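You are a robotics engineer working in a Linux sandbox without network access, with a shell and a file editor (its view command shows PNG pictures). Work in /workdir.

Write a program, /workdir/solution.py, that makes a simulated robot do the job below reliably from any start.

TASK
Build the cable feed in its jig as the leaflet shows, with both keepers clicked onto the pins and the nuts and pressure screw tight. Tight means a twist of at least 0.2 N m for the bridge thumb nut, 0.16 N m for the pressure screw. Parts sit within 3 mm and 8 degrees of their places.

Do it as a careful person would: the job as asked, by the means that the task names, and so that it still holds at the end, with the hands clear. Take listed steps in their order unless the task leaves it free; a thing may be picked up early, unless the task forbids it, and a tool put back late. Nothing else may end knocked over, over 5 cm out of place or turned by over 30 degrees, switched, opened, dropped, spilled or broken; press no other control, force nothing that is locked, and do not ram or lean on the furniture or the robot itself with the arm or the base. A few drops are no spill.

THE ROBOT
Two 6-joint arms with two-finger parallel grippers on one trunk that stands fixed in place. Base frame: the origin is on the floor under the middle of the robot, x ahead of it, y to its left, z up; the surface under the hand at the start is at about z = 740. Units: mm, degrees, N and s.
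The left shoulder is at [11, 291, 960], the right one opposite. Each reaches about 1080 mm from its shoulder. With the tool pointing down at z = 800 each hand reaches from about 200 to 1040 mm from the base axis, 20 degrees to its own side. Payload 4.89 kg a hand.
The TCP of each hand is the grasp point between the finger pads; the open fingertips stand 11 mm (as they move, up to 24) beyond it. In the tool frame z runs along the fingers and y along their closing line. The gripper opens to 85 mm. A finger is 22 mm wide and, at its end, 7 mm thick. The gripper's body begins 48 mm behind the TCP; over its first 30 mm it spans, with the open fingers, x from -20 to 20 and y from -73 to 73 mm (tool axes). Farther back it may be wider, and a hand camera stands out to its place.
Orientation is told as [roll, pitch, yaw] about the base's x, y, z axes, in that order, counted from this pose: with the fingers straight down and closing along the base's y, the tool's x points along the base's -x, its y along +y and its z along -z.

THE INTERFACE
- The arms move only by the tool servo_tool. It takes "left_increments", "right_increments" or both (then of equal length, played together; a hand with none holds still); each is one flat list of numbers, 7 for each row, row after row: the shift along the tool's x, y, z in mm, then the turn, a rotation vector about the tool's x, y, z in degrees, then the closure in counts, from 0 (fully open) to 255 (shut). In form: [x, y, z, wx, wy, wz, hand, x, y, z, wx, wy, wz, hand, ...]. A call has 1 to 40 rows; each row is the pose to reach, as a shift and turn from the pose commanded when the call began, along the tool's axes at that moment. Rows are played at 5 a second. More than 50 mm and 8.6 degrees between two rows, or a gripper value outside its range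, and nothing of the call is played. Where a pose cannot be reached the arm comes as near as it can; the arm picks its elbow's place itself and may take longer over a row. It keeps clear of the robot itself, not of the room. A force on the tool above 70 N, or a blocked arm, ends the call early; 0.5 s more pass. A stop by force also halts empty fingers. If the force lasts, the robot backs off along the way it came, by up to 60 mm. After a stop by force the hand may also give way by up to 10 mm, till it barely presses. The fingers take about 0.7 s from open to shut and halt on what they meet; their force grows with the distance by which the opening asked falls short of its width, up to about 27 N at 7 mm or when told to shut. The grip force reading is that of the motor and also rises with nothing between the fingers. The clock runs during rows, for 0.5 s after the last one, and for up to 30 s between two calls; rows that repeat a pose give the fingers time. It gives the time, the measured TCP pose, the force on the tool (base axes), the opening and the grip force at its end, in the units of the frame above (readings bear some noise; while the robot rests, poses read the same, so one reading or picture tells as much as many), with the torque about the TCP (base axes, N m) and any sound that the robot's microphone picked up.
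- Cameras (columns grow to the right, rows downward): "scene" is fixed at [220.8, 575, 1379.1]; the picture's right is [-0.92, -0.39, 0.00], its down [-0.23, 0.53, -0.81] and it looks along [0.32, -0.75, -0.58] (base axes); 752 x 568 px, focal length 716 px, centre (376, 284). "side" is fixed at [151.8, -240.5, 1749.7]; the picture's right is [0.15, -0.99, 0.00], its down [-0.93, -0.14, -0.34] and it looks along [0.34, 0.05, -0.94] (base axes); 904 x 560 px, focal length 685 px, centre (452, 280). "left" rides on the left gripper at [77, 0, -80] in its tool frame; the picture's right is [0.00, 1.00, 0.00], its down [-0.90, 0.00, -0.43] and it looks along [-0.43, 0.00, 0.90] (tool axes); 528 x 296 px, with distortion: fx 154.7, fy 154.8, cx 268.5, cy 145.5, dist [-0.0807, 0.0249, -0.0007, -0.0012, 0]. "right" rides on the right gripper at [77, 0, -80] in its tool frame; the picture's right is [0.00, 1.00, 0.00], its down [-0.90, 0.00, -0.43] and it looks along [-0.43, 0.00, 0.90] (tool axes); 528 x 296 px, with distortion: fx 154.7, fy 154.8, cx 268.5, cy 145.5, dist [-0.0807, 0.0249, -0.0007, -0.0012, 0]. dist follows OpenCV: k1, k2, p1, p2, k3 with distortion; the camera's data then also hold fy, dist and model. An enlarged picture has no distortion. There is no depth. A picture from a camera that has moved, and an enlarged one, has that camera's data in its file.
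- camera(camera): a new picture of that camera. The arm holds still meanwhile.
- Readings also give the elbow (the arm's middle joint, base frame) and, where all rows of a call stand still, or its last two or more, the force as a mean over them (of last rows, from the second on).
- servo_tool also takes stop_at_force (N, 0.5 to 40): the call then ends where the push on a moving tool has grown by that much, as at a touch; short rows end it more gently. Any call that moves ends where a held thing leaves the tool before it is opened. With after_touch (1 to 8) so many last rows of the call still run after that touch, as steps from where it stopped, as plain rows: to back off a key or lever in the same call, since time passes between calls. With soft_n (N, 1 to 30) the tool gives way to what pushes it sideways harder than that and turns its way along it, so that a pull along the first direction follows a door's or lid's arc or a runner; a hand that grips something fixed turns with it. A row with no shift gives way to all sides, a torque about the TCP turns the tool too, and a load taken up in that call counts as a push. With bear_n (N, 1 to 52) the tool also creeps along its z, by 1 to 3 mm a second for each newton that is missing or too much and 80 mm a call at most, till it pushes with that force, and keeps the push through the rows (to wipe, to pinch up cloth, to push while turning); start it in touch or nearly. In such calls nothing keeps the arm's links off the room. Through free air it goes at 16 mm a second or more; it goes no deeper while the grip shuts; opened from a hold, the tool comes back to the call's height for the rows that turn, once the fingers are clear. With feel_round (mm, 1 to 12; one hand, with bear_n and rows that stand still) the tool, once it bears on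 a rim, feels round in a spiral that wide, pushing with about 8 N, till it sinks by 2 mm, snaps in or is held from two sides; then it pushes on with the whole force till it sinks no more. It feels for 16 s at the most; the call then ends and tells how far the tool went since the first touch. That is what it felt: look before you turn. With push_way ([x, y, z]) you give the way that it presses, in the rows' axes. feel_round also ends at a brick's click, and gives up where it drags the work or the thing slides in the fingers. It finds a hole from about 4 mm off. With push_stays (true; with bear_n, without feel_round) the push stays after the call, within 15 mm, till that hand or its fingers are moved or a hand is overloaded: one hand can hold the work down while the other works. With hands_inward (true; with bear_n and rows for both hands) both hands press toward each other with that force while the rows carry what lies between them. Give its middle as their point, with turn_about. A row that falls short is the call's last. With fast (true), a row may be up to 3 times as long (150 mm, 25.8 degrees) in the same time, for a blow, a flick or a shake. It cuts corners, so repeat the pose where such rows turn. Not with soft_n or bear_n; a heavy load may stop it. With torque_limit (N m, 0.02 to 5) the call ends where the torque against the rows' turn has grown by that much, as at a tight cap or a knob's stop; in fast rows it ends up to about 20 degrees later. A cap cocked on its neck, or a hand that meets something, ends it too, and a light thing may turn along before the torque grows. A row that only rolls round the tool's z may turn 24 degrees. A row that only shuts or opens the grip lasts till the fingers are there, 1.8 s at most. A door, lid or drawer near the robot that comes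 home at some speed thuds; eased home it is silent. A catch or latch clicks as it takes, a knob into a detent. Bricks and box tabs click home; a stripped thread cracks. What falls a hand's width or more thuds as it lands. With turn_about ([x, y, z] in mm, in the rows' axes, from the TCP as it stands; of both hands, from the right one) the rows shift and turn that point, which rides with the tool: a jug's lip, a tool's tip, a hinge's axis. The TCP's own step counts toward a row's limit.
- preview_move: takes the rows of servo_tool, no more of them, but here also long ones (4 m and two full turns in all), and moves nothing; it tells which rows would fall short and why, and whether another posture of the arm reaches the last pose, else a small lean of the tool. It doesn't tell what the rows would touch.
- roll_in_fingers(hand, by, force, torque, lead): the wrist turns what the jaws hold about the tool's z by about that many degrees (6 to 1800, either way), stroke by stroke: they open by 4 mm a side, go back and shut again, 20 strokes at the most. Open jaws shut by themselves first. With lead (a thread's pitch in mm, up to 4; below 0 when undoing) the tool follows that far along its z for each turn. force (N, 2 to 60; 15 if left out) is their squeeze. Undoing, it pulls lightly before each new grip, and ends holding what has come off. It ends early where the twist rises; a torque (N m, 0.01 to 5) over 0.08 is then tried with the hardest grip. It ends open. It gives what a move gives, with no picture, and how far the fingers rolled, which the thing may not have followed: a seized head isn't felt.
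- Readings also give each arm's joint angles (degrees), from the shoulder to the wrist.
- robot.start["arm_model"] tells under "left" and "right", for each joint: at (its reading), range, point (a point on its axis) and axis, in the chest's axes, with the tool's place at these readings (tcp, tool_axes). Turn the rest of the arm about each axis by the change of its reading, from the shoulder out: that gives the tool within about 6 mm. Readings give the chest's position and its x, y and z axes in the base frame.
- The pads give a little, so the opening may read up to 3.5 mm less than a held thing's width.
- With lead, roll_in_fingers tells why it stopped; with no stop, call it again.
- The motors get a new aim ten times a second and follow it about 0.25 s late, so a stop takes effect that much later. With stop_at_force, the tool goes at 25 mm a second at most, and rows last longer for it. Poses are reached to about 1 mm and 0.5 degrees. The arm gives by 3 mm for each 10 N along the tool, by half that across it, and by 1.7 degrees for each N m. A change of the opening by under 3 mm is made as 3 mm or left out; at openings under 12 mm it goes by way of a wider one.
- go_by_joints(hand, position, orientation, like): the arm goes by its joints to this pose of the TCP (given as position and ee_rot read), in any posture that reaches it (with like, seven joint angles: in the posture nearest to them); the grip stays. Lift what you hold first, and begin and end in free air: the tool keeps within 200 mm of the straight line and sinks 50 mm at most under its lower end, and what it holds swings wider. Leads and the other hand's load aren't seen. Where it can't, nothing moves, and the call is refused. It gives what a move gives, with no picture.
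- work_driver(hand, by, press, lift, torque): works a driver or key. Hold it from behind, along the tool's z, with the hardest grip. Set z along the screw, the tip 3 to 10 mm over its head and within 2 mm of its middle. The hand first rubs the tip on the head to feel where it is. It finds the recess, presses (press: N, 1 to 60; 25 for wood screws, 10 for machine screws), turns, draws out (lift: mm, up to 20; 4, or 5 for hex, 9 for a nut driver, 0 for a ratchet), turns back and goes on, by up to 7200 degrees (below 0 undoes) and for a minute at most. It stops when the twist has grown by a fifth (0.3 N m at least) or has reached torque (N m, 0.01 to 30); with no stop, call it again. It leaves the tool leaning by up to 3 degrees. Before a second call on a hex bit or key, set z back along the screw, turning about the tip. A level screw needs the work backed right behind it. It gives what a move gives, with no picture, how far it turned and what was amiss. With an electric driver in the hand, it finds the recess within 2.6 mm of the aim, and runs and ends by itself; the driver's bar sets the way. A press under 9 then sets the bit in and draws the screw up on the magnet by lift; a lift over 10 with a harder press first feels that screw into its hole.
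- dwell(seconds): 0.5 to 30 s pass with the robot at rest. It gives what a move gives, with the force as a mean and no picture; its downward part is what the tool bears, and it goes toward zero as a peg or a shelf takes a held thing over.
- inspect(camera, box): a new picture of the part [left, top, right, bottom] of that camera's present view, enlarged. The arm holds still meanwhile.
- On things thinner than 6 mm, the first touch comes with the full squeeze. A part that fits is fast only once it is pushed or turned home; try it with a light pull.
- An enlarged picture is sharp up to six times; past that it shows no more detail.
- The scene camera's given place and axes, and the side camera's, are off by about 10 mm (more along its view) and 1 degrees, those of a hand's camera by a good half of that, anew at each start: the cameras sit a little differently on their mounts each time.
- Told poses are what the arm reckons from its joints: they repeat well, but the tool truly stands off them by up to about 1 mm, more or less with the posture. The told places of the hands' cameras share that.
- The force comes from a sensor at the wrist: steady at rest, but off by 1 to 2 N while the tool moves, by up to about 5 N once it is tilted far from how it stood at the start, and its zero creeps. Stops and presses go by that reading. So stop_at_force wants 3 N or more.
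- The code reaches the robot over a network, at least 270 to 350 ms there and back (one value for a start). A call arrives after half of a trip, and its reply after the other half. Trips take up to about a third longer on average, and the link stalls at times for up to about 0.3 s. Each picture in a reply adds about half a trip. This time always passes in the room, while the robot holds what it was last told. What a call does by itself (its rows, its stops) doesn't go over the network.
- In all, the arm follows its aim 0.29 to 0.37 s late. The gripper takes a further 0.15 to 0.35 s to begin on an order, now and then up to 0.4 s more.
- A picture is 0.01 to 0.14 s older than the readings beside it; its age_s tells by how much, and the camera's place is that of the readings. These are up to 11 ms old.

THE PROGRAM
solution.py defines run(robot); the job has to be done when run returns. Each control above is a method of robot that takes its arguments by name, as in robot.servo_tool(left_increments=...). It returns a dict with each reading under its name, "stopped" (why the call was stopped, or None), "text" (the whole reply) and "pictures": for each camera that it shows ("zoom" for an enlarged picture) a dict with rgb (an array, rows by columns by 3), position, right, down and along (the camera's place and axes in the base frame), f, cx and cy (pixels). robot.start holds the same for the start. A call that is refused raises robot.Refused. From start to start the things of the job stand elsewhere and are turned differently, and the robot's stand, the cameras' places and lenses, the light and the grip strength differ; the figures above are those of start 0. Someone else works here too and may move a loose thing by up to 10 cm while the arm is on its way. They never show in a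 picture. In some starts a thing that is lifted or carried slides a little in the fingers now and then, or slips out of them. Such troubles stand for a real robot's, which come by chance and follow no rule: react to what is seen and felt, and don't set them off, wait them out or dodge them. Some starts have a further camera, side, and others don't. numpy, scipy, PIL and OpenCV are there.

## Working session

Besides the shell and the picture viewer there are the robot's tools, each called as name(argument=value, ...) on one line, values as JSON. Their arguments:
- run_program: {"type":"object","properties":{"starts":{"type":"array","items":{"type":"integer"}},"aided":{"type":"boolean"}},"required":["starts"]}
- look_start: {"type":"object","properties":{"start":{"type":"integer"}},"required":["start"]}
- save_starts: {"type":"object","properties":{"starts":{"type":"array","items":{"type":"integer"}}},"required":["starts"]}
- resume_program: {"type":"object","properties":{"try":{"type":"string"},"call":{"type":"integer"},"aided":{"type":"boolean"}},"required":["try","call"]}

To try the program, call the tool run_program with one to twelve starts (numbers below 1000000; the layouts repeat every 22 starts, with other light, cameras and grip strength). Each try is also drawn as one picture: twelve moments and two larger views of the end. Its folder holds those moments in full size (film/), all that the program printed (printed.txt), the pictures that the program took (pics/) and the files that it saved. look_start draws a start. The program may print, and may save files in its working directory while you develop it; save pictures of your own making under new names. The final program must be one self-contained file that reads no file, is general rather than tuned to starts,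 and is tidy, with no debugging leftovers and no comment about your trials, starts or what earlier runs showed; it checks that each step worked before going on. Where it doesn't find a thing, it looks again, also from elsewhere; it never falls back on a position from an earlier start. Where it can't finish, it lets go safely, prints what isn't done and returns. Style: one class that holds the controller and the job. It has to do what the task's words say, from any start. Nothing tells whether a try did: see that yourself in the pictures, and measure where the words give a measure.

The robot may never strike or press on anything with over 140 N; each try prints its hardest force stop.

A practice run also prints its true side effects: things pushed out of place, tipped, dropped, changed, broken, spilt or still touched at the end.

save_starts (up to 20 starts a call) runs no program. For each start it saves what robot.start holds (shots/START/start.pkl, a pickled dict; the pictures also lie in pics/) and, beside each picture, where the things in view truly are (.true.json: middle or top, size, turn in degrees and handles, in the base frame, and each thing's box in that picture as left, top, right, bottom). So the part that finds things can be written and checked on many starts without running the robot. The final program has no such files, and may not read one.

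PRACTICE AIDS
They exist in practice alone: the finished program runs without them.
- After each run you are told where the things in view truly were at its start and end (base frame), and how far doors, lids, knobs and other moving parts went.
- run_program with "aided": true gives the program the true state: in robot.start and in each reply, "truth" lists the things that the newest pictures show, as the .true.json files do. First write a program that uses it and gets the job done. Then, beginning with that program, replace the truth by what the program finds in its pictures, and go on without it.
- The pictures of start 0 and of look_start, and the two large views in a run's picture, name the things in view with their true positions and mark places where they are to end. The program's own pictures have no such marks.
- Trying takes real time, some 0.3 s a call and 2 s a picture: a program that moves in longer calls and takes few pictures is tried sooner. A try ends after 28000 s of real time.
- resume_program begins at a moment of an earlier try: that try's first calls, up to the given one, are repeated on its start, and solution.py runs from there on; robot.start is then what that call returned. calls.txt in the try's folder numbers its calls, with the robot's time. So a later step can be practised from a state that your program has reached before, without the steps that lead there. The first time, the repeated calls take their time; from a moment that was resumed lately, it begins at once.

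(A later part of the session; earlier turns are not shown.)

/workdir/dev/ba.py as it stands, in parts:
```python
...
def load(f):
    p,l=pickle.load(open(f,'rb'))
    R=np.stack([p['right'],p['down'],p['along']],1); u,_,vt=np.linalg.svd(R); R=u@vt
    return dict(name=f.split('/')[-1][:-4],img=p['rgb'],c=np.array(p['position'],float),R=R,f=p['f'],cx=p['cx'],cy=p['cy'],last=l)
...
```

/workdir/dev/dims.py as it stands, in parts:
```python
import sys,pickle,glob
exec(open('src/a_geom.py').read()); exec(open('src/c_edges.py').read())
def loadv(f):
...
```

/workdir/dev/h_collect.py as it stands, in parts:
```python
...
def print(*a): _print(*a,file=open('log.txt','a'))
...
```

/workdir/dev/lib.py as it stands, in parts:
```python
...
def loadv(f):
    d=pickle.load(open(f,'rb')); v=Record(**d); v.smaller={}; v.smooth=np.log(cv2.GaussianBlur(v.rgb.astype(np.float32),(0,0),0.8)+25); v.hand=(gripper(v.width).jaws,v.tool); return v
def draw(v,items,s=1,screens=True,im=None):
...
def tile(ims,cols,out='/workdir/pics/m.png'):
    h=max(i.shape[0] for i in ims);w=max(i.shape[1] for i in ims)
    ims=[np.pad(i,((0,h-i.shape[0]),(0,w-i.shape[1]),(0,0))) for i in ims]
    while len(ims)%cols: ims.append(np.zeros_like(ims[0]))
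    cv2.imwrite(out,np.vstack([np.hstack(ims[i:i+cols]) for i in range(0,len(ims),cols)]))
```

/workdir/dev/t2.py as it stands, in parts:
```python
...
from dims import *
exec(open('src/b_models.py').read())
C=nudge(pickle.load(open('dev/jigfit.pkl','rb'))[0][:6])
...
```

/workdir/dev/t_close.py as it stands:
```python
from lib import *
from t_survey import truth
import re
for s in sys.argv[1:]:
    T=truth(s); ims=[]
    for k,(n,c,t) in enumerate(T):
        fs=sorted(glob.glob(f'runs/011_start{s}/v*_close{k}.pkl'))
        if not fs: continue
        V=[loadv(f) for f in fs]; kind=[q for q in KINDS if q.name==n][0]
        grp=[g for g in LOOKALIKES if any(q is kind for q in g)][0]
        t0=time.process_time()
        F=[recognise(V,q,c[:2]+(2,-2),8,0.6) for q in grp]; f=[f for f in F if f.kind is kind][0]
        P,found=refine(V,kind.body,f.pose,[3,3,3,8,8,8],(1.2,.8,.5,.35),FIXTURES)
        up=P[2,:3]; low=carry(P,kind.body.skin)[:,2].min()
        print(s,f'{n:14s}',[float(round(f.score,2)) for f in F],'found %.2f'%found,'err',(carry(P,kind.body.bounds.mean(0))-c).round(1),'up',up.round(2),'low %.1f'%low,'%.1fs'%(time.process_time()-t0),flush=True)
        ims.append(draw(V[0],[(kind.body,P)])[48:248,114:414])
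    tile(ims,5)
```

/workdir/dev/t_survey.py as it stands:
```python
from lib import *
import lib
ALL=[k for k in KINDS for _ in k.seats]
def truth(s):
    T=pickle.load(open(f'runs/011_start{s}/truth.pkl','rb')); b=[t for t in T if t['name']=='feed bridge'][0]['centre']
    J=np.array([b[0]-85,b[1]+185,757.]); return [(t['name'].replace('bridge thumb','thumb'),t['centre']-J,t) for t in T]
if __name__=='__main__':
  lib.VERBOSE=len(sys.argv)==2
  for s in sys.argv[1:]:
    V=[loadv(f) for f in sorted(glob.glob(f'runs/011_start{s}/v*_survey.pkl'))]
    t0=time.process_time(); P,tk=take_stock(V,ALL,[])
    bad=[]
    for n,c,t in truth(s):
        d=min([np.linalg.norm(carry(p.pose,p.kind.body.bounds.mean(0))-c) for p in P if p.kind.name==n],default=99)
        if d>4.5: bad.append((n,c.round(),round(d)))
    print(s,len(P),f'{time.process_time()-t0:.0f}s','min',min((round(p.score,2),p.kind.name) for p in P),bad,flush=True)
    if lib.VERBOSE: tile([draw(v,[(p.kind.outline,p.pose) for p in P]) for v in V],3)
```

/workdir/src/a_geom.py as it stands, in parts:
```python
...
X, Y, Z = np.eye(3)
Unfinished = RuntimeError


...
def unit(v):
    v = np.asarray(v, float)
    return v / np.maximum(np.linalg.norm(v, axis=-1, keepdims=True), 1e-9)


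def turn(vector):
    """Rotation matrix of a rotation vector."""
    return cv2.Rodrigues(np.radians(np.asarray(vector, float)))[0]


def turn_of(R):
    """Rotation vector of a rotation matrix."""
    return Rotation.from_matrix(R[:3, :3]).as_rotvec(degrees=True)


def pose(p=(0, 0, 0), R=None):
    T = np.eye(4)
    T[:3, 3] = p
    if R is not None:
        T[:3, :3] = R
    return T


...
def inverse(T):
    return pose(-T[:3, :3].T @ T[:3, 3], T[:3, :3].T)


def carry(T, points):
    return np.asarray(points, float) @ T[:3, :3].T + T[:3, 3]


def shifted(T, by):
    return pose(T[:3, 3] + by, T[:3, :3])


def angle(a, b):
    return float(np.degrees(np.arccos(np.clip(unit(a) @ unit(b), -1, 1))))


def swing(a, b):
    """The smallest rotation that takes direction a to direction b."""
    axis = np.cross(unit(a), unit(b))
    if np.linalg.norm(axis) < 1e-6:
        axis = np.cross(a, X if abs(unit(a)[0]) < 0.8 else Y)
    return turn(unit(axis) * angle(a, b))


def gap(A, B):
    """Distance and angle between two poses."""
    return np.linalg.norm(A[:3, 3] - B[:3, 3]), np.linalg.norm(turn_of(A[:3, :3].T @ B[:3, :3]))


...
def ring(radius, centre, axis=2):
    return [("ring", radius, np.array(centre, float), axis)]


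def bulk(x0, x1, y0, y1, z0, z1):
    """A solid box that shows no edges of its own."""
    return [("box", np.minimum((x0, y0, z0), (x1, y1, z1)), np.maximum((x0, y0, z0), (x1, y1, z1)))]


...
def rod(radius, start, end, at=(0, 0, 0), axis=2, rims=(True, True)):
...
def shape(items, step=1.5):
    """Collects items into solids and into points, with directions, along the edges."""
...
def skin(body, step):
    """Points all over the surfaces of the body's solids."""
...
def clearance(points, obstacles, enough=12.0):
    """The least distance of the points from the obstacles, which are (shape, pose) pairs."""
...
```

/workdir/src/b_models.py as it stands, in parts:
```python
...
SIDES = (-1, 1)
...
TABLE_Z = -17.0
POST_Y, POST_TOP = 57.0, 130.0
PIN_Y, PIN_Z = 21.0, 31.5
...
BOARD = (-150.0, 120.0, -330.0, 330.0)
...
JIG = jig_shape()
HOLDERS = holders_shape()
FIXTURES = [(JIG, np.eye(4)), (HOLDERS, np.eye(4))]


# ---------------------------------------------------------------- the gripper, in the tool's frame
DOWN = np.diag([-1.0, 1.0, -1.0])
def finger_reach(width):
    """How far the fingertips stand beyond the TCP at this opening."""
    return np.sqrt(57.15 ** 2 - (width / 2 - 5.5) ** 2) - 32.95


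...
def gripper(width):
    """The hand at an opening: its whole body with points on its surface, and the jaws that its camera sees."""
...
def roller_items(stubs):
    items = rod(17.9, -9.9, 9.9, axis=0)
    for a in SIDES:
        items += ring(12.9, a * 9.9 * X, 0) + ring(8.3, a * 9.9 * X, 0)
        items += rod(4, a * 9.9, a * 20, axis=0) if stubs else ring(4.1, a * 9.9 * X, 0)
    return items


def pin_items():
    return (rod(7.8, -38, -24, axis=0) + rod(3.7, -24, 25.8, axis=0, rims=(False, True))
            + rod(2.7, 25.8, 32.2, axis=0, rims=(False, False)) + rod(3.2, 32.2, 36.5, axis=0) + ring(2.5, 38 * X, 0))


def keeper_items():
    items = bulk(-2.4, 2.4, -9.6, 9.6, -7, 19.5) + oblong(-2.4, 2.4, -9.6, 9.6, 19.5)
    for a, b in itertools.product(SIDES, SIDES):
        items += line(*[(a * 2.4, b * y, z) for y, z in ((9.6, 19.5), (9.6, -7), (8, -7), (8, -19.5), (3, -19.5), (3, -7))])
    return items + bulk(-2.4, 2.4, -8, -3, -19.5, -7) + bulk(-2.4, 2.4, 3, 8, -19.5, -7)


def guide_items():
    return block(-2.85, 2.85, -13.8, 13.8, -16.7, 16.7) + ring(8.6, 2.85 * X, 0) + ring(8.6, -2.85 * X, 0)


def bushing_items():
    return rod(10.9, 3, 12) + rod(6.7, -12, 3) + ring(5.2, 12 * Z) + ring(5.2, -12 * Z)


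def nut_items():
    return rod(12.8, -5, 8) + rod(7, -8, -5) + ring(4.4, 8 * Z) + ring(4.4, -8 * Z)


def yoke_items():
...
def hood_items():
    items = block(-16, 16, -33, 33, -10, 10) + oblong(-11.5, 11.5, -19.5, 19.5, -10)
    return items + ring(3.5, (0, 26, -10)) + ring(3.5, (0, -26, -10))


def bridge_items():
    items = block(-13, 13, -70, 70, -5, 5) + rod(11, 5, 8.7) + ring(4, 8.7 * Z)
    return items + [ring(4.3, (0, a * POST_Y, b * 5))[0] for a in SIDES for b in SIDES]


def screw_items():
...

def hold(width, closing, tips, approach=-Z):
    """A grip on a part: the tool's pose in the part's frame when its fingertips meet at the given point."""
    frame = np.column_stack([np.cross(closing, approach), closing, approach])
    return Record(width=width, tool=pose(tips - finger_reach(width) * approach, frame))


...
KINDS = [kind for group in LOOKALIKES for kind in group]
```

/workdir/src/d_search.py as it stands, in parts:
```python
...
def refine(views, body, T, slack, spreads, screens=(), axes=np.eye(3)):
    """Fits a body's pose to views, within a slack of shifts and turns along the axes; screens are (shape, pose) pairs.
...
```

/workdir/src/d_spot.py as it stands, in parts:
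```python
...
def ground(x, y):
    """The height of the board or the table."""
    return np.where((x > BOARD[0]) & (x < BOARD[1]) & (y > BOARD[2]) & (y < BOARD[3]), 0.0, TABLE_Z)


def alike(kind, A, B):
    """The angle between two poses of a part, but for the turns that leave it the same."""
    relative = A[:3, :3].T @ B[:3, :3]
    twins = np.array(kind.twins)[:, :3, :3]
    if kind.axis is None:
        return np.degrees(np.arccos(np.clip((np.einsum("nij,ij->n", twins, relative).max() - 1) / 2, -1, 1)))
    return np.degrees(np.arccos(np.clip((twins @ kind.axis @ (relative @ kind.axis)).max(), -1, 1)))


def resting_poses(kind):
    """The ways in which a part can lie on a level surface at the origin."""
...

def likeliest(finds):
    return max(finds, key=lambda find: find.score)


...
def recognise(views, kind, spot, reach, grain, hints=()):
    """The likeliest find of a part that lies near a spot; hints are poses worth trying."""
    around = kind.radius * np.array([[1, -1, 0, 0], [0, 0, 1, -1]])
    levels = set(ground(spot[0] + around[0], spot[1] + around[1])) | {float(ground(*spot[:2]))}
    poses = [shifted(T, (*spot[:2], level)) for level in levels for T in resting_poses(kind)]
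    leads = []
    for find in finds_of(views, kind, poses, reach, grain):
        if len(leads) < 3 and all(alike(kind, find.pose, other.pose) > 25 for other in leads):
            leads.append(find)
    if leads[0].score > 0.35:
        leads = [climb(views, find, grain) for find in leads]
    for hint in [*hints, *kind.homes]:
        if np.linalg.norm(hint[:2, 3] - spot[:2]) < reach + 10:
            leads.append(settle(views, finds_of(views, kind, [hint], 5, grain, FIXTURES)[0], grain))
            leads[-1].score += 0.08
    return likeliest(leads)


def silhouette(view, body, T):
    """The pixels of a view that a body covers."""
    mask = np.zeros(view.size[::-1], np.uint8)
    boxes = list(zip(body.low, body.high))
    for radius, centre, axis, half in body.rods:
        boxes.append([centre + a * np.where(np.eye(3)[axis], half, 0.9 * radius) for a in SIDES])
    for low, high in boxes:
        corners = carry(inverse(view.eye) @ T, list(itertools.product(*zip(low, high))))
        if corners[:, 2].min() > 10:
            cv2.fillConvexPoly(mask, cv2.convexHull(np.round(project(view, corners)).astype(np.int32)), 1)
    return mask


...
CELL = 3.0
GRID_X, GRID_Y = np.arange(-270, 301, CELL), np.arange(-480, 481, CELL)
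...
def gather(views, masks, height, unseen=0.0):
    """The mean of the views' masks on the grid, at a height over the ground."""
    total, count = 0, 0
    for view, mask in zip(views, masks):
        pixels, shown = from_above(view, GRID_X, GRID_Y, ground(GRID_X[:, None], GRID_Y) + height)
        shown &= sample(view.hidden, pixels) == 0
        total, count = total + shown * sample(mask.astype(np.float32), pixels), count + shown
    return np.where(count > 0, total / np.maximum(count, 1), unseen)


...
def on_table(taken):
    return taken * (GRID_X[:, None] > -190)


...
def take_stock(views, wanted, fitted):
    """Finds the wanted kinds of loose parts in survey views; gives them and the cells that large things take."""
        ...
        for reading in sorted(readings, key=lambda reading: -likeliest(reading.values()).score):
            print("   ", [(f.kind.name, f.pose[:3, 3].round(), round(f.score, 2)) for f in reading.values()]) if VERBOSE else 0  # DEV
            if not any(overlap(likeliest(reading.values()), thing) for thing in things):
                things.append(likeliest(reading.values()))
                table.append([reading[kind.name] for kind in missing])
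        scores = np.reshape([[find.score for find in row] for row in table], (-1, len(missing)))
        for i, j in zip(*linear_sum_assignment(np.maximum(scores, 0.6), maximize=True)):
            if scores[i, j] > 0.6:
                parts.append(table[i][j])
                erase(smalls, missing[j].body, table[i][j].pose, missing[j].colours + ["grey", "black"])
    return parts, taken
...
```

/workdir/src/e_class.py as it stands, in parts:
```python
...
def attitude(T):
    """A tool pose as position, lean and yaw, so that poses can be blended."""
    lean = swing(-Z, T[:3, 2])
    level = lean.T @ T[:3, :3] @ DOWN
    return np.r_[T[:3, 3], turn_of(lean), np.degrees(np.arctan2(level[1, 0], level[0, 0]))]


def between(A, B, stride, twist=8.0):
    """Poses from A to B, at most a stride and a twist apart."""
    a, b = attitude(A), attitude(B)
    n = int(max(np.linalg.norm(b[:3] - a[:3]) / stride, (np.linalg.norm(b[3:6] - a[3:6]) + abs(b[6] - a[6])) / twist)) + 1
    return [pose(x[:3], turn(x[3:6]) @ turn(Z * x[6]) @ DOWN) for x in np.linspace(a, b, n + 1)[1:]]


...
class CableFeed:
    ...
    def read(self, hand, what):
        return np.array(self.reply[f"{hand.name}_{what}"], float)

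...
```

View /workdir/start0/pics/000_side.png

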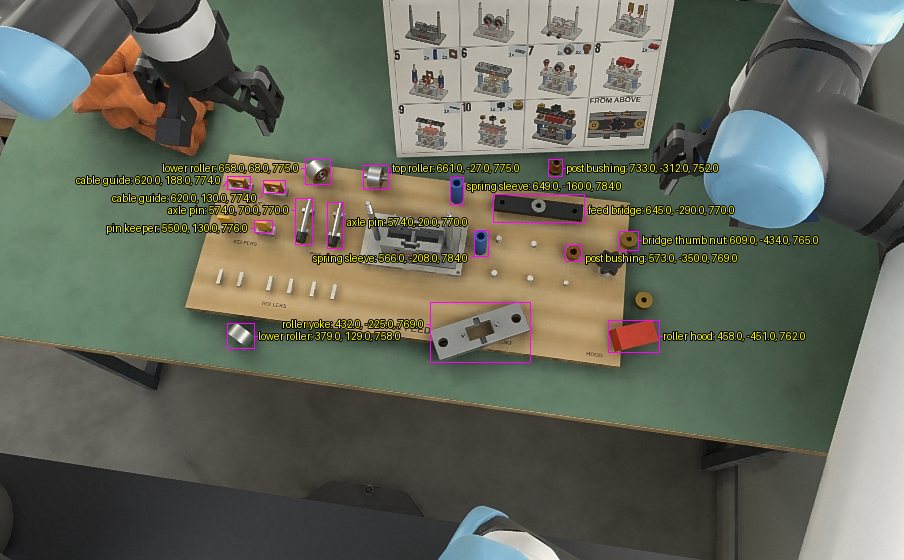

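```bash
cd /workdir && python3 - <<'EOF'
import json,numpy as np
d=json.load(open('/workdir/start0/pics/000_scene.json'))
o=np.array(d['position']);R=np.array([d['right'],d['down'],d['along']]).T
def ray(u,v): return R@np.array([(u-376)/d['f'],(v-284)/d['f'],1])
def at(u,v,z): r=ray(u,v); return o+r*(z-o[2])/r[2]
a=at(218,322,741); b=at(91,301,741); print(a,b)
w=(b-a)/np.linalg.norm(b-a); n=np.cross(w,[0,0,1]); r=ray(73,137); t=((a-o)@n)/(r@n); p=o+t*r; print(p,(p-a)@w,p[2]-741)
EOF
```

```text
[743.00116047 -72.21724054 741.        ] [944.3108385  -40.46195828 741.        ]
[ 901.20330602  -47.26188899 1006.73515676] 160.1583230079125 265.73515676118416
```

```bash
cd /workdir && git init -q 2>/dev/null; python3 - <<'EOF'
p='src/b_models.py'; s=open(p).read()
a=s.index('def hold(')
s=s[:a]+'''def hold(width, closing, tips, approach, cost):
    """A grip on a part: the tool's pose in the part's frame when its fingertips meet at the given point."""
    frame = np.column_stack([np.cross(closing, approach), closing, approach])
    return Record(width=width, tool=pose(tips - finger_reach(width) * approach, frame), cost=cost)


def fitting_holds(width, closing, *tips):
    """The grips that a part can be fitted with, the deepest first."""
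    return [hold(width, a * closing, np.array(at), -Z, 3 * k) for k, at in enumerate(tips) for a in SIDES]


def passing_holds(*sites):
    """Grips from all sides on sites, each a width, a closing line and a middle, by which a part can be handed over."""
    holds = []
    for (width, closing, middle), lean, aside, depth in itertools.product(sites, range(0, 360, 15), (0, -6, 6), (10, 6, 3.5)):
        approach = turn(closing * lean) @ Z
        tips = middle + depth * approach + aside * np.cross(closing, approach)
        holds += [hold(width, a * closing, tips, approach, 0.3 * (10 - depth) + 0.2 * abs(aside)) for a in SIDES]
    return holds


def part_kind(name, items, colours, rests, seats, holds, sites, hover, drop=0.0, way=-Z, axis=None, turns=(Z * 180,), homes=()):
    """A kind of part.

    Rests are its directions that may point up when it lies loose; homes are the places that the holders have for it.
    It goes into its seats along its way, from as far off as hover, and is let go as far off as drop.
    Turns, and any turn about its axis, leave it the same.
    """
    body = shape(items, 1.0)
    body.skin = skin(body, 3)
    spins = [np.eye(3)] if axis is None else [turn(axis * 15 * k) for k in range(24)]
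    twins = np.array([pose(R=turn(vector) @ R) for vector in (0 * Z, *turns) for R in spins])
    return Record(name=name, body=body, outline=shape(items, 2.5), colours=colours.split(), rests=rests, axis=axis,
                  twins=twins, radius=np.linalg.norm(body.skin, axis=1).max(), holds=fitting_holds(*holds), sites=sites,
                  seats=[pose(seat) for seat in seats], homes=[pose(home) for home in homes], hover=hover, drop=drop, way=way)


def both(x, y, z):
    return [(x, y, z), (x, -y, z)]


ROLLER = part_kind("lower roller", roller_items(False), "grey black red", (Z, X), both(0, PIN_Y, PIN_Z),
                   (20, X, (0, 0, 7), (0, 0, 10)), [(36, Y, 0 * Z)], hover=38, drop=6.5, axis=X)
PIN = part_kind("axle pin", pin_items(), "grey black", (Z, X), both(-1, PIN_Y, PIN_Z),
                (16, Y, (-36.5, 0, -6), (-36.5, 0, -3.5)), [(8, Y, 10 * X)], hover=70, way=X, axis=X, turns=(),
                homes=[(13, 125, 13), (13, 175, 13)])
KEEPER = part_kind("pin keeper", keeper_items(), "yellow", (Z, X, Y, -Z), both(27.8, PIN_Y, 39.8),
                   (19.2, Y, (0, 0, 7.5)), [(19.2, Y, -7 * Z), (5, X, -7 * Z)], hover=32,
                   homes=[(-10, 235, 19.5), (-10, 293, 19.5)])
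SLEEVE = part_kind("spring sleeve", rod(9.9, -27, 27) + ring(5.4, 27 * Z) + ring(5.4, -27 * Z), "blue", (Z, X),
                   both(0, POST_Y, 37), (20, X, (0, 0, 15), (0, 0, 20)), [(20, X, -13 * Z)], hover=128, drop=10,
                   axis=Z, turns=(X * 180,))
GUIDE = part_kind("cable guide", guide_items(), "copper", (Z, X, Y), [(18, 0, 47), (-18, 0, 47)],
                  (5.7, X, (0, 0, 8)), [(27.6, Y, -10 * Z), (5.7, X, -10 * Z)], hover=22, drop=6,
                  turns=(Z * 180, X * 180, Y * 180), homes=[(60, 235, 17), (60, 293, 17)])
YOKE = part_kind("roller yoke", yoke_items(), "grey black", (Z, -Z, X), [(0, 0, 72)],
                 (46, X, (0, 0, -4), (0, 0, 0)), [(46, X, 40 * Y)], hover=74)
TOP_ROLLER = part_kind("top roller", roller_items(True), "grey black red", (Z, (14, 0, 10)), [(0, 0, 76)],
                       (20, X, (0, 0, 6), (0, 0, 10)), [(36, Y, 0 * Z)], hover=30, axis=X)
BUSHING = part_kind("post bushing", bushing_items(), "copper", (Z, -Z, (15, 0, 4)), both(0, POST_Y, 77),
                    (22, X, (0, 0, 4.5), (0, 0, 7)), [(13.4, X, -8 * Z)], hover=73, axis=Z, turns=())
HOOD = part_kind("roller hood", hood_items(), "red", (Z, -Z, X, Y), [(0, 0, 90)],
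                 (32, X, (0, 0, -4), (0, 0, 2)), [(32, X, 26 * Y)], hover=23)
BRIDGE = part_kind("feed bridge", bridge_items(), "black", (Z, -Z, X), [(0, 0, 110)],
                   (26, X, (0, 0, -3.5), (0, 0, -1)), [(26, X, 40 * Y)], hover=33, homes=[(85, -185, 11)])
NUT = part_kind("thumb nut", nut_items(), "yellow", (Z, -Z, X), both(0, POST_Y, 123),
                (26, X, (0, 0, -3), (0, 0, 1)), [(26, X, -5 * Z)], hover=23, axis=Z, turns=())
SCREW = part_kind("pressure screw", screw_items(), "black", (Z, -Z, (25, 0, 13)), [(0, 0, 131.7)],
                  (35, Y, (0, 0, -6), (0, 0, -2)), [(8, X, -24 * Z)], hover=27, turns=[Z * 60 * k for k in range(1, 6)])
LOOKALIKES = ((BRIDGE,), (YOKE,), (SCREW,), (HOOD,), (SLEEVE,), (ROLLER, TOP_ROLLER), (PIN,), (NUT, KEEPER), (BUSHING, GUIDE))
STEPS = [(kind, seat) for kind in (ROLLER, PIN, KEEPER, SLEEVE, GUIDE, YOKE, TOP_ROLLER, BUSHING, HOOD, BRIDGE, NUT, SCREW)
         for seat in kind.seats]
'''
s=s.replace('''FIXTURES = [(JIG, np.eye(4)), (HOLDERS, np.eye(4))]
''','''FIXTURES = [(JIG, np.eye(4)), (HOLDERS, np.eye(4))]
FLOORS = [(shape(bulk(*BOARD, -60, -2) + bulk(-900, 900, -900, 900, -90, TABLE_Z - 2)), np.eye(4))]
''')
open(p,'w').write(s)
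p='src/a_geom.py'; s=open(p).read()
s=s.replace("Unfinished = RuntimeError\n","")
open(p,'w').write(s)
p='src/d_spot.py'; s=open(p).read()
s=s.replace("twins = np.array(kind.twins)[:, :3, :3]","twins = kind.twins[:, :3, :3]")
open(p,'w').write(s)
p='dev/t_survey.py'; s=open(p).read()
s=s.replace("ALL=[k for k in KINDS for _ in k.seats]","ALL=[k for k,_ in STEPS]")
open(p,'w').write(s)
p='dev/t_close.py'; s=open(p).read()
s=s.replace("for q in KINDS","for q,_ in STEPS")
open(p,'w').write(s)
EOF
mv src/e_class.py dev/old_class.txt
cat > src/e_plan.py <<'EOF'


# ---------------------------------------------------------------- planning grips and ways

TRAVEL_Z = 160.0
STAND_OFF = 45.0


def upright(tips, yaw=0.0):
    """The pose of the open tool that points down with its fingertips at a point."""
    return pose(np.array(tips) + finger_reach(85) * Z, turn(Z * yaw) @ DOWN)


def backed(T, by):
    """A tool pose drawn back along the fingers."""
    return T @ pose(-by * Z)


def attitude(T):
    """A tool pose as position, lean and yaw, so that poses can be blended."""
    lean = swing(-Z, T[:3, 2])
    level = lean.T @ T[:3, :3] @ DOWN
    return np.r_[T[:3, 3], turn_of(lean), np.degrees(np.arctan2(level[1, 0], level[0, 0]))]


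def between(A, B, stride, twist=8.0):
    """Poses from A to B, at most a stride and a twist apart."""
    a, b = attitude(A), attitude(B)
    n = int(max(np.linalg.norm(b[:3] - a[:3]) / stride, (np.linalg.norm(b[3:6] - a[3:6]) + abs(b[6] - a[6])) / twist)) + 1
    return [pose(x[:3], turn(x[3:6]) @ turn(Z * x[6]) @ DOWN) for x in np.linspace(a, b, n + 1)[1:]]


def leans_and_yaws(poses):
    """How far each of many tool poses leans, and how far it is turned about the vertical."""
    level = poses[:, :3, :3] @ DOWN
    yaws = np.arctan2(level[:, 1, 0] - level[:, 0, 1], level[:, 0, 0] + level[:, 1, 1])
    return np.degrees(np.arccos(np.clip(level[:, 2, 2], -1, 1))), np.degrees(yaws)


def spun_like(kind, T, like):
    """A part's pose, turned about the part's own axis of symmetry to be as near as it can to another."""
    if kind.axis is None:
        return T
    return pose(T[:3, 3], swing(like[:3, :3] @ kind.axis, T[:3, :3] @ kind.axis) @ like[:3, :3])


def put_down(kind, T):
    """A seen pose, set exactly on the ground or in its holder if it rests there."""
    R = T[:3, :3]
    ups = [a * np.array(up, float) for up in kind.rests for a in SIDES]
    if kind.axis is not None:
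        sideways = R[2] - kind.axis * (kind.axis @ R[2])
        if np.linalg.norm(sideways) > 0.05:
            R = R @ swing(Z if kind.axis[2] == 0 else X, sideways) if abs(angle(Z if kind.axis[2] == 0 else X, sideways)) < 179 \
                else R @ turn(kind.axis * 180)
    up = min(ups, key=lambda up: angle(R @ up, Z))
    if angle(R @ up, Z) < 6:
        R = swing(R @ up, Z) @ R
    T = pose(T[:3, 3], R)
    for home in kind.homes:
        if gap(home, T)[0] < 4:
            return shifted(T, Z * (home[2, 3] - T[2, 3]))
    points = carry(T, kind.body.skin)
    float_by = (points[:, 2] - ground(points[:, 0], points[:, 1])).min()
    return shifted(T, -Z * float_by) if abs(float_by) < 2.5 else T


def heights_of(taken):
    """How high the large things beside the board may rise over each cell of the grid."""
    depth = CELL * cv2.distanceTransform(on_table(taken).astype(np.uint8), cv2.DIST_L2, 5)
    return TABLE_Z + np.where(depth > 0, np.minimum(1.8 * depth + 5, 280), -20).astype(np.float32)


def height_at(heights, points):
    cells = np.round((points[:, :2] - (GRID_X[0], GRID_Y[0])) / CELL).astype(int)
    return heights[tuple(np.clip(cells, 0, np.array(heights.shape) - 1).T)]


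def room_for(T, width, obstacles, heights):
    """The least distance of the hand, at a pose and an opening, from the things round it."""
    points = carry(T, gripper(round(width)).skin)
    return min(clearance(points, obstacles, 6.0), 0.5 * (points[:, 2] - height_at(heights, points)).min() + 1)


def receptions(kind, grip, width):
    """The ways in which a second hand can take a part that the first holds with this grip, the easiest first.

    Yields its hold and its pose in the first hand's frame.
    """
    options = [(hold, grip @ twin @ hold.tool) for hold in kind.holds for twin in kind.twins]
    options = [(hold, T) for hold, T in options if angle(T[:3, 2], Z) > 70]
    shut, open_ = ([(gripper(round(width + play)), np.eye(4))] for play in (0, 9))
    for hold, T in sorted(options, key=lambda option: option[0].cost + angle(option[1][:3, 2], Z) / 15)[:60]:
        coming, holding = gripper(round(hold.width + 10)).skin, gripper(round(hold.width)).skin
        if (all(clearance(carry(backed(T, by), coming), shut, 4) > 2 for by in (0, 12, 30))
                and all(clearance(carry(pose(Z * by) @ T, holding), open_, 4) > 2 for by in (0, 12, 30))):
            yield hold, T


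def plan_grasps(part, holds, obstacles, heights, passing):
    """The best ways of taking a part with one of the holds, as records of hold, tool pose and opening."""
    kind = part.kind
    tools = (part.pose @ kind.twins[:, None] @ np.array([hold.tool for hold in holds])).reshape(-1, 4, 4)
    leans, yaws = leans_and_yaws(tools)
    costs = np.tile([hold.cost for hold in holds], len(kind.twins)) + leans / 8 + np.abs(yaws) / 60
    costs += 12 * np.abs(tools[:, 2, 1]) if passing else 0
    costs[(leans > 52) | (np.abs(yaws) > 112) | (tools[:, 2, 3] < carry(part.pose, kind.body.skin)[:, 2].min() + 12)] = np.inf
    plans, tried = [], set()
    for i in np.argsort(costs):
        hold, T = holds[i % len(holds)], tools[i]
        if not np.isfinite(costs[i]) or len(tried) > 1500 or sum(plan.cost < costs[i] for plan in plans) > 2:
            break
        if T.round(1).tobytes() in tried:
            continue
        tried.add(T.round(1).tobytes())
        least = room_for(T, hold.width, obstacles, heights)
        if least < 1.5:
            continue
        cost = costs[i]
        if passing:
            if not hasattr(hold, "onward"):
                free = clearance(carry(hold.tool, gripper(round(hold.width)).skin), [(kind.body, np.eye(4))]) > -0.7
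                hold.onward = next(receptions(kind, inverse(hold.tool), hold.width), None) if free else None
            if hold.onward is None:
                continue
            cost += hold.onward[0].cost / 2 + max(angle(hold.onward[1][:3, 2], Z) - 90, 0) / 5
        way = [backed(T, by) for by in (0, 10, 25)] + [shifted(backed(T, STAND_OFF), Z * by) for by in (0, 40, 100)]
        for play in (14, 8):
            room = min(least, *(room_for(step, hold.width + play, obstacles, heights) for step in way))
            if room > 1.5:
                plans.append(Record(hold=hold, tool=T, opening=hold.width + play,
                                    cost=cost + 2 * max(4 - room, 0) + (14 - play) / 4))
    return sorted(plans, key=lambda plan: plan.cost)


def meeting(relative, toward, point):
    """The giving hand's pose at which both hands lean alike from above, the giver pointing toward a level direction."""
    down, across = unit(Z + relative[:3, 2]), unit(Z - relative[:3, 2])
    own = np.column_stack([across, down, np.cross(across, down)])
    R = np.column_stack([toward, -Z, np.cross(toward, -Z)]) @ own.T
    return pose(point - 20 * R[:, 2], R)
EOF
cat > dev/t_plan.py <<'EOF'
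from lib import *
from t_survey import ALL
import os
for s in sys.argv[1:]:
    f=f'/tmp/stock{s}.pkl'
    if not os.path.exists(f):
        V=[loadv(f) for f in sorted(glob.glob(f'runs/011_start{s}/v*_survey.pkl'))]
        P,tk=take_stock(V,ALL,[]); pickle.dump(([(p.kind.name,p.pose,p.score) for p in P],tk),open(f,'wb'))
    P,tk=pickle.load(open(f,'rb')); K={k.name:k for k in ALL}
    P=[Record(kind=K[n],pose=put_down(K[n],T),score=c) for n,T,c in P]; H=heights_of(tk)
    print('start',s,len(P))
    for kind,_ in STEPS:
        c=[p for p in P if p.kind is kind]
        if not c: print('  missing',kind.name); continue
        p=c[0]; P=[q for q in P if q is not p]
        obs=FIXTURES+FLOORS+[(q.kind.body,q.pose) for q in P]
        t0=time.process_time(); L=plan_grasps(p,kind.holds,obs,H,False); how='direct'
        if not L: L=plan_grasps(p,passing_holds(*kind.sites),obs,H,True); how='PASS'
        if how=='direct' and L[0].cost<2.5: continue
        print('  ',kind.name,p.pose[:3,3].round(),p.pose[2,:3].round(2),how,len(L),[(round(l.cost,1),l.opening,attitude(l.tool)[3:].round()) for l in L[:1]],
          round(angle(L[0].hold.onward[1][:3,2],Z)) if how=='PASS' and L else '','%.1fs'%(time.process_time()-t0),flush=True)
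EOF
export OMP_NUM_THREADS=1 OPENBLAS_NUM_THREADS=1
(python3 dev/t_plan.py 0 1 3 4 9 > /tmp/a.txt 2>&1 &  python3 dev/t_plan.py 13 15 16 19 20 > /tmp/b.txt 2>&1; wait); cat /tmp/a.txt /tmp/b.txt | sed 's/np.float64//g; s/np.float32//g'
```

```text
start 0 19
   cable guide [ 62. 235.  17.] [0.16 0.   0.99] direct 8 [((2.6), 19.7, array([ 0., -9.,  0., 90.]))]  0.1s
   cable guide [ 62. 293.  17.] [0.16 0.   0.99] direct 8 [((2.6), 19.7, array([ 0., -9.,  0., 90.]))]  0.1s
   post bushing [ 173. -207.   -5.] [ 0.  0. -1.] PASS 727 [((16.0), 27.4, array([  7., -44.,   0.,   9.]))] 135 4.7s
   roller hood [-102. -345.    5.] [0.13 0.3  0.94] direct 4 [((3.5), 46, array([ 19.,   0.,   0., -66.]))]  0.0s
start 1 19
   roller hood [-130. -347.    2.] [-0.49  0.01 -0.87] PASS 59 [((27.2), 40, array([ 21., -47.,   0., -15.]))] 135 0.5s
   feed bridge [  86. -185.   11.] [0.15 0.01 0.99] direct 4 [((2.6), 40, array([  1.,  -9.,   0., -90.]))]  0.0s
start 3 19
   cable guide [ 62. 233.  17.] [ 0.15 -0.16  0.98] direct 6 [((3.1), 19.7, array([ -9.,  -9.,   0., -89.]))]  0.1s
   cable guide [ 62. 293.  17.] [0.16 0.   0.99] direct 8 [((2.6), 19.7, array([ 0., -9.,  0., 90.]))]  0.1s
   roller hood [-126. -361.   -7.] [-0.11  0.03  0.99] PASS 0 []  0.1s
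start 4 19
   post bushing [ 172. -152.   -5.] [ 0.  0. -1.] PASS 334 [((16.4), 27.4, array([  5., -45.,   0.,   6.]))] 135 3.9s
   roller hood [ -87. -346.    5.] [ 0.18 -0.28  0.94] direct 4 [((3.3), 46, array([19., -1.,  0., 55.]))]  0.0s
start 9 19
   lower roller [153. 147.  -7.] [ 1.  0. -0.] PASS 26 [((1.2), 50, array([0., 0., 0., 0.]))] 90 0.6s
   cable guide [ 61. 293.  17.] [0.16 0.   0.99] direct 8 [((2.6), 19.7, array([ 0., -9.,  0., 90.]))]  0.1s
   top roller [-170.  193.    2.] [ 0.81 -0.    0.58] PASS 89 [((10.8), 50, array([ 31.,  18.,   0., -29.]))] 90 3.9s
start 13 19
   lower roller [66. 70. 19.] [-0.12  0.    0.99] direct 4 [((2.7), 34, array([-15.,   7.,   0.,  40.]))]  0.1s
   post bushing [ 171. -258.   -4.] [ 0.11  0.   -0.99] PASS 125 [((18.6), 27.4, array([ -2., -32.,   0.,   8.]))] 150 1.9s
   roller hood [ -69. -340.    7.] [ 0.2  -0.33  0.92] direct 4 [((3.8), 46, array([23., -1.,  0., 56.]))]  0.0s
start 15 19
   spring sleeve [ 149. -149.   -7.] [ 0.99 -0.   -0.17] PASS 28 [((2.5), 34, array([  0., -10.,   0.,   2.]))] 90 0.6s
   cable guide [ 62. 293.  17.] [0.16 0.   0.99] direct 8 [((2.6), 19.7, array([ 0., -9.,  0., 90.]))]  0.1s
   cable guide [ 62. 235.  17.] [0.16 0.   0.99] direct 8 [((2.6), 19.7, array([ 0., -9.,  0., 90.]))]  0.1s
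start 16 19
   post bushing [-121. -379.   -5.] [ 0. -0. -1.] PASS 1350 [((15.9), 27.4, array([ -2., -45.,   0.,  -3.]))] 135 8.7s
start 19 19
   lower roller [-180.   63.   -7.] [ 1. -0.  0.] PASS 34 [((1.2), 50, array([0., 0., 0., 0.]))] 90 0.8s
   post bushing [ -30. -343.   -7.] [0.97 0.   0.26] PASS 0 []  0.9s
   feed bridge [  87. -185.   11.] [0.11 0.   0.99] PASS 0 []  0.4s
start 20 19
   cable guide [ 60. 293.  17.] [0.16 0.   0.99] direct 8 [((2.6), 19.7, array([ 0., -9.,  0., 90.]))]  0.1s
   roller yoke [-101. -160.    6.] [0.11 0.01 0.99] direct 4 [((5.3), 60, array([ 0., -6.,  0., 90.]))]  0.0s
```

```bash
cd /workdir && cat > dev/t5.py <<'EOF'
from lib import *
from t_survey import truth
ims=[]
for s,name in ((1,'roller hood'),(3,'roller hood'),(20,'roller hood'),(19,'post bushing')):
    for k,(n,c,t) in enumerate(truth(s)):
        fs=sorted(glob.glob(f'runs/011_start{s}/v*_close{k}.pkl'))
        if n!=name or not fs or (s==19 and c[2]>0): continue
        V=[loadv(f) for f in fs]; kind=[q for q,_ in STEPS if q.name==n][0]
        f=recognise(V,kind,c[:2]+(2,-2),8,0.6)
        P,found=refine(V,kind.body,f.pose,[3,3,3,8,8,8],(1.2,.8,.5,.35),FIXTURES)
        print(s,n,c,t['tilt'],t['yaw'],f.score,found,P[:3,3],P[2,:3],P[:3,2])
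        ims+=[draw(v,[(kind.body,P)]) for v in V]
tile(ims,2)
EOF
export OMP_NUM_THREADS=1 OPENBLAS_NUM_THREADS=1; python3 dev/t5.py
```

```text
1 roller hood [-131. -347.    0.] 36 178.0 0.8200226200453914 0.488692859041382 [-130.11 -347.16   -2.05] [-0.1   0.01  0.99] [0.01 0.1  0.99]
3 roller hood [-126. -360.   -7.] 0 22.0 1.1567646553642255 0.8713245795393737 [-127.02 -359.82   -6.83] [-0.01  0.    1.  ] [-0.    0.01  1.  ]
20 roller hood [ -71. -358.    2.] 16 104.0 0.9041426348705517 0.5710562904928422 [ -67.27 -358.69   -2.39] [0.05 0.14 0.99] [-0.02 -0.15  0.99]
19 post bushing [ -32. -343.   -7.] 74 -6.0 0.8155625827307253 0.6724243288156838 [ -30.22 -343.41   -6.79] [0.95 0.   0.31] [-0.03 -0.95  0.31]
```

View /workdir/pics/m.png

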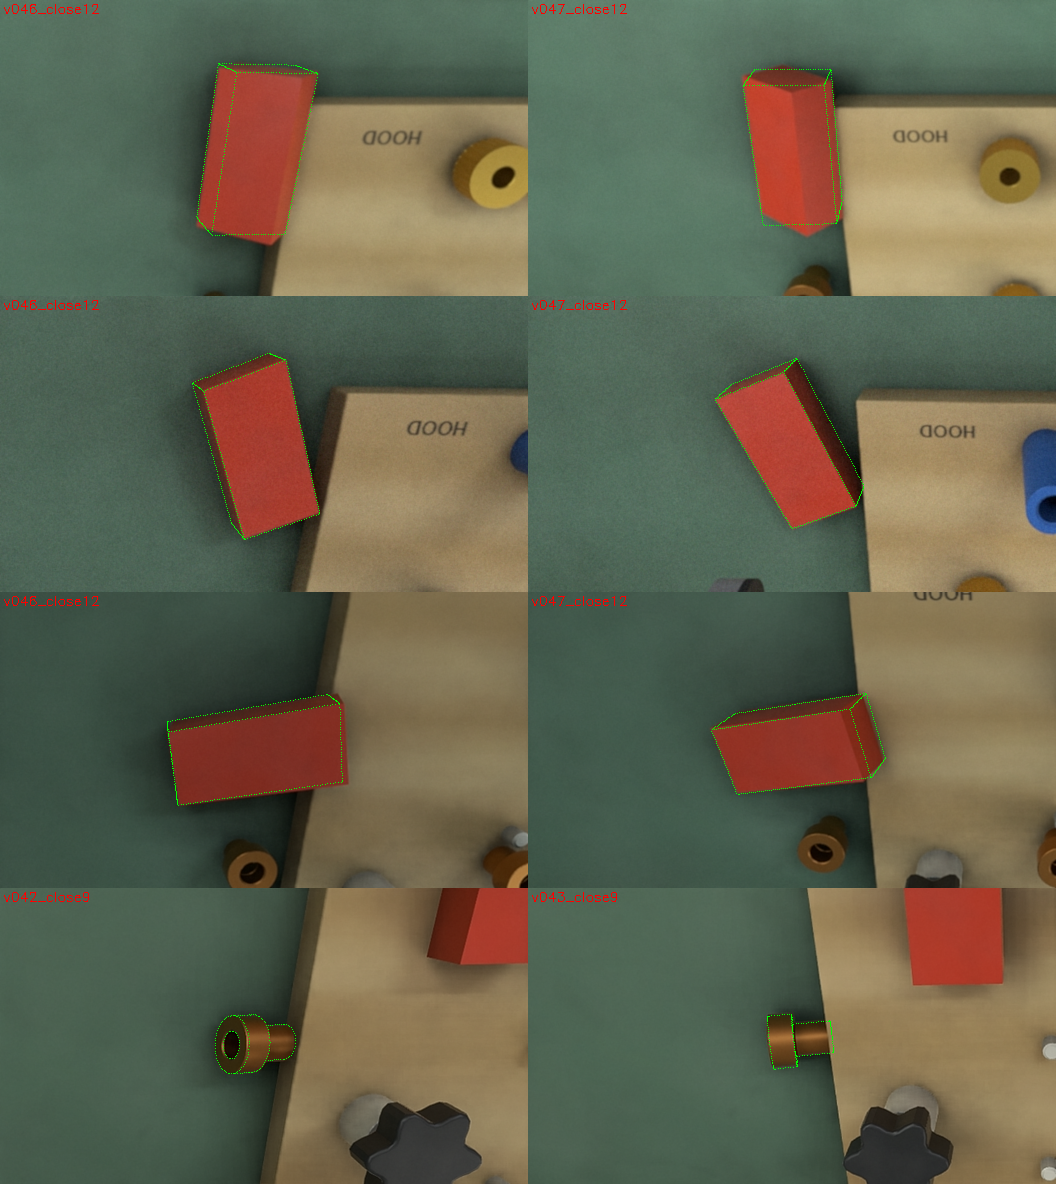

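```bash
cd /workdir && python3 - <<'EOF'
p='src/d_spot.py'; s=open(p).read()
a=s.index("    around = kind.radius * np.array([[1, -1"); b=s.index("    leads = []\n")
s=s[:a]+'''    poses = [shifted(T, (*spot, ground(*spot))) for T in resting_poses(kind)]
    for outward in (X, -X, Y, -Y):
        if ground(*(spot + kind.radius * outward[:2])) < ground(*(spot - kind.radius * outward[:2])):
            poses += [shifted(T, (*spot, TABLE_Z - ground(*spot))) for T in resting_poses(kind)]
            for T, tilt in itertools.product(resting_poses(kind), (12, 24, 36)):
                T = pose((*spot, 0), turn(np.cross(Z, outward) * tilt) @ T[:3, :3])
                poses.append(shifted(T, -Z * float_of(kind, T)))
'''+s[b:]
s=s.replace("spot[:2]) < reach + 10","spot) < reach + 10")
s=s.replace('''def likeliest(''','''def float_of(kind, T):
    """How high a part at a pose stands over the ground."""
    points = carry(T, kind.body.skin)
    return (points[:, 2] - ground(points[:, 0], points[:, 1])).min()


def put_down(kind, T):
    """A seen pose, set exactly on the ground or in its holder if it nearly rests there."""
    R = T[:3, :3]
    if kind.axis is not None:
        axis = R @ kind.axis
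        level = unit(np.cross(Z, axis + 1e-6 * X))
        R = np.roll(np.column_stack([axis, level, np.cross(axis, level)]), kind.axis.argmax(), 1)
    for home in kind.homes:
        if gap(home, T)[0] < 5 and alike(kind, home, T) < 14:
            return pose((*T[:2, 3], home[2, 3]))
    up = max((R @ twin[:3, :3] @ unit(rest) for twin in kind.twins for rest in kind.rests), key=lambda up: up[2])
    T = pose(T[:3, 3], swing(up, Z) @ R if angle(up, Z) < 8 else R)
    return shifted(T, -Z * float_of(kind, T)) if abs(float_of(kind, T)) < 3 else T


def likeliest(''')
s=s.replace('''def silhouette(''','''def polish(views, find):
    """Fits a find closely to near views; the part is taken to rest squarely unless the views say otherwise."""
    kind, fine = find.kind, (1.2, 0.8, 0.5, 0.35)
    T, found = refine(views, kind.body, find.pose, [3, 3, 3, 8, 8, 8], fine, FIXTURES)
    for tilt in (X * 9, X * -9, Y * 9, Y * -9) * (found < 0.75):
        start = pose(find.pose[:3, 3], turn(tilt) @ find.pose[:3, :3])
        T, found = max((T, found), refine(views, kind.body, start, [6, 6, 6, 12, 12, 12], (4, 3, 2, *fine), FIXTURES),
                       key=lambda fit: fit[1])
    rested, kept = refine(views, kind.body, put_down(kind, T), [3, 3, 0.4, 0.3, 0.3, 5], (2, *fine), FIXTURES)
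    return Record(kind=kind, pose=put_down(kind, rested) if kept > found - 0.08 else T, score=find.score, found=found)


def silhouette(''')
s=s.replace("parts.append(table[i][j])","parts.append(table[i][j])\n                parts[-1].pose = put_down(missing[j], parts[-1].pose)")
open(p,'w').write(s)
p='src/e_plan.py'; s=open(p).read()
a=s.index("def put_down"); b=s.index("def heights_of")
s=s[:a]+s[b:]
s=s.replace('''def plan_grasps(part, holds, obstacles, heights, passing):
    """The best ways of taking a part with one of the holds, as records of hold, tool pose and opening."""
    kind = part.kind
''','''def plan_grasps(part, purpose, obstacles, heights):
    """The best ways of taking a part in order to "fit", "pass" or "shift" it, each a hold, a tool pose and an opening."""
    kind = part.kind
    if not hasattr(kind, "catches"):
        kind.catches = passing_holds(*kind.sites)
    holds = kind.holds if purpose == "fit" else kind.catches
''')
s=s.replace("    costs += 12 * np.abs(tools[:, 2, 1]) if passing else 0\n","    costs += 12 * np.abs(tools[:, 2, 1]) * (purpose != \"fit\")\n")
a=s.index("        least = room_for(T, hold.width"); b=s.index("        way = [backed")
s=s[:a]+'''        if not hasattr(hold, "free"):
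            hold.free = clearance(carry(hold.tool, gripper(round(hold.width)).skin), [(kind.body, np.eye(4))]) > -0.7
        least = room_for(T, hold.width, obstacles, heights) if hold.free else 0
        if least < 1.5:
            continue
        cost = costs[i]
        if purpose == "pass":
            if not hasattr(hold, "onward"):
                hold.onward = next(receptions(kind, inverse(hold.tool), hold.width), None)
            if hold.onward is None:
                continue
            cost += hold.onward[0].cost / 2 + max(angle(hold.onward[1][:3, 2], Z) - 90, 0) / 5
'''+s[b:]
s=s.replace('''        if T.round(1).tobytes() in tried:
            continue
        tried.add(T.round(1).tobytes())
''','''        mark = (T.round(1) + 0.0).tobytes()
        if mark in tried:
            continue
        tried.add(mark)
''')
s=s.replace('''def meeting(''','''def free_spot(kind, obstacles, heights, side):
    """A spot on the ground with room for a part and the hand, as near to the board's end on one side as may be."""
    def merit(spot):
        near = spot + np.array([[0, 0, 8], [0, 0, 40], [0, 0, 100]])
        rim = spot + (kind.radius + 25) * np.array([X, -X, Y, -Y])
        if (ground(rim[:, 0], rim[:, 1]) != spot[2]).any() or height_at(heights, rim).max() > TABLE_Z:
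            return -np.inf
        return clearance(near, obstacles, kind.radius + 55) - np.linalg.norm(spot - (-70, side * 200, 0)) / 30

    spots = [np.array([x, y, ground(x, y)]) for x in range(-110, 190, 15) for y in range(-420, 421, 15) if abs(y) > 90]
    return max(spots, key=merit)


def meeting(''')
open(p,'w').write(s)
p='src/b_models.py'; s=open(p).read()
s=s.replace('''"grey black", (Z, X), both(-1''','''"grey black", ((-1, 0, 13), X), both(-1''')
s=s.replace("(32, X, (0, 0, -4), (0, 0, 2))","(32, X, (0, 0, -4), (0, 0, 2), *both(0, 15, -4), *both(0, 15, 2))")
s=s.replace("[(13.4, X, -8 * Z)]","[(13.4, X, -8 * Z), (22, X, 7.5 * Z)]")
s=s.replace("-Z, 3 * k) for k, at in enumerate(tips) for a in SIDES]","-Z, 0.6 * (at[2] - tips[0][2]) + 0.15 * abs(at[1]))\n            for at in tips for a in SIDES]")
s=s.replace('the deepest first."""','the deep and central ones being the best."""')
open(p,'w').write(s)
p='dev/t_plan.py'; s=open(p).read()
s=s.replace("plan_grasps(p,kind.holds,obs,H,False)","plan_grasps(p,'fit',obs,H)").replace("plan_grasps(p,passing_holds(*kind.sites),obs,H,True); how='PASS'","plan_grasps(p,'pass',obs,H); how='PASS'\n        if not L: L=plan_grasps(p,'shift',obs,H); how='SHIFT '+str(free_spot(kind,obs[:2]+obs[3:],H,-1))")
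open(p,'w').write(s)
p='dev/t5.py'; s=open(p).read()
s=s.replace("P,found=refine(V,kind.body,f.pose,[3,3,3,8,8,8],(1.2,.8,.5,.35),FIXTURES)","g=polish(V,f); P,found=g.pose,g.found")
open(p,'w').write(s)
p='dev/t_close.py'; s=open(p).read()
s=s.replace("P,found=refine(V,kind.body,f.pose,[3,3,3,8,8,8],(1.2,.8,.5,.35),FIXTURES)","g=polish(V,f); P,found=g.pose,g.found")
open(p,'w').write(s)
EOF
rm /tmp/stock*.pkl; export OMP_NUM_THREADS=1 OPENBLAS_NUM_THREADS=1; python3 dev/t5.py
(python3 dev/t_plan.py 0 1 3 4 9 > /tmp/a.txt 2>&1 &  python3 dev/t_plan.py 13 15 16 19 20 > /tmp/b.txt 2>&1; wait); cat /tmp/a.txt /tmp/b.txt | sed 's/np.float64//g; s/np.float32//g'
```

```text
1 roller hood [-131. -347.    0.] 36 178.0 1.2133604571705252 0.819010079655818 [-130.11 -347.39    0.62] [ 0.58 -0.    0.81] [-0.02 -0.58  0.81]
3 roller hood [-126. -360.   -7.] 0 22.0 1.1572269949705836 0.8713306557768605 [-126.97 -359.81   -7.  ] [-0.  0.  1.] [-0.  0.  1.]
20 roller hood [ -71. -358.    2.] 16 104.0 1.1741245675304284 0.7550428046247265 [ -68.63 -358.35    2.62] [0.06 0.26 0.96] [ 0.   -0.26  0.96]
19 post bushing [ -32. -343.   -7.] 74 -6.0 0.8155625827307253 0.67548346950287 [ -30.12 -343.32   -7.3 ] [-0.    0.97  0.26] [-0.02 -0.97  0.26]
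start 0 19
   post bushing [ 173. -207.   -5.] [ 0. -0. -1.] PASS 629 [((16.1), 27.4, array([ 12., -43.,   0.,  15.]))] 135 6.9s
   roller hood [-102. -345.    5.] [0.13 0.3  0.94] direct 6 [((3.5), 46, array([ 19.,   0.,   0., -66.]))]  0.1s
start 1 19
   roller hood [-130. -347.    1.] [0.57 0.01 0.82] direct 5 [((8.0), 46, array([34., -0.,  0., -2.]))]  0.1s
start 3 19
   roller hood [-126. -361.   -7.] [-0.  0.  1.] direct 4 [((6.2), 46, array([ 0.,  0.,  0., 21.]))]  0.0s
start 4 19
   post bushing [ 172. -152.   -5.] [ 0. -0. -1.] PASS 306 [((16.6), 27.4, array([-32., -32.,   0., -45.]))] 135 4.2s
   roller hood [ -87. -346.    5.] [ 0.18 -0.28  0.94] direct 6 [((3.3), 46, array([19., -1.,  0., 55.]))]  0.0s
start 9 19
   lower roller [153. 147.  -7.] [ 1.  0. -0.] PASS 30 [((1.2), 50, array([ 0.,  0.,  0., -0.]))] 90 0.8s
   top roller [-170.  193.    2.] [ 0.81 -0.    0.58] PASS 67 [((10.8), 50, array([ 31.,  18.,   0., -29.]))] 90 3.9s
start 13 19
   post bushing [ 171. -258.   -5.] [ 0. -0. -1.] PASS 92 [((17.1), 27.4, array([-22., -39.,   0., -30.]))] 135 2.6s
   roller hood [ -69. -340.    7.] [ 0.2  -0.33  0.92] direct 6 [((3.8), 46, array([23., -1.,  0., 56.]))]  0.1s
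start 15 19
   spring sleeve [ 149. -149.   -7.] [ 0.    0.99 -0.17] PASS 28 [((2.5), 34, array([  0., -10.,   0.,   2.]))] 90 0.7s
start 16 19
   post bushing [-121. -379.   -5.] [ 0. -0. -1.] PASS 1160 [((15.8), 27.4, array([ -0., -45.,   0.,  -0.]))] 135 9.3s
start 19 19
   lower roller [-180.   63.   -7.] [1. 0. 0.] PASS 24 [((1.2), 50, array([0., 0., 0., 0.]))] 90 0.6s
   post bushing [ -30. -343.   -7.] [-0.    0.97  0.26] SHIFT [ -65. -375.  -17.] 8 [((2.2), 36, array([ 0., -0.,  0., 84.]))]  4.6s
   feed bridge [  87. -185.   11.] [0. 0. 1.] direct 4 [((7.4), 34, array([ 0.,  0.,  0., 90.]))]  0.0s
start 20 19
   roller hood [ -69. -359.    4.] [0.14 0.24 0.96] direct 4 [((3.3), 46, array([ 16.,  -5.,   0., -76.]))]  0.0s
```

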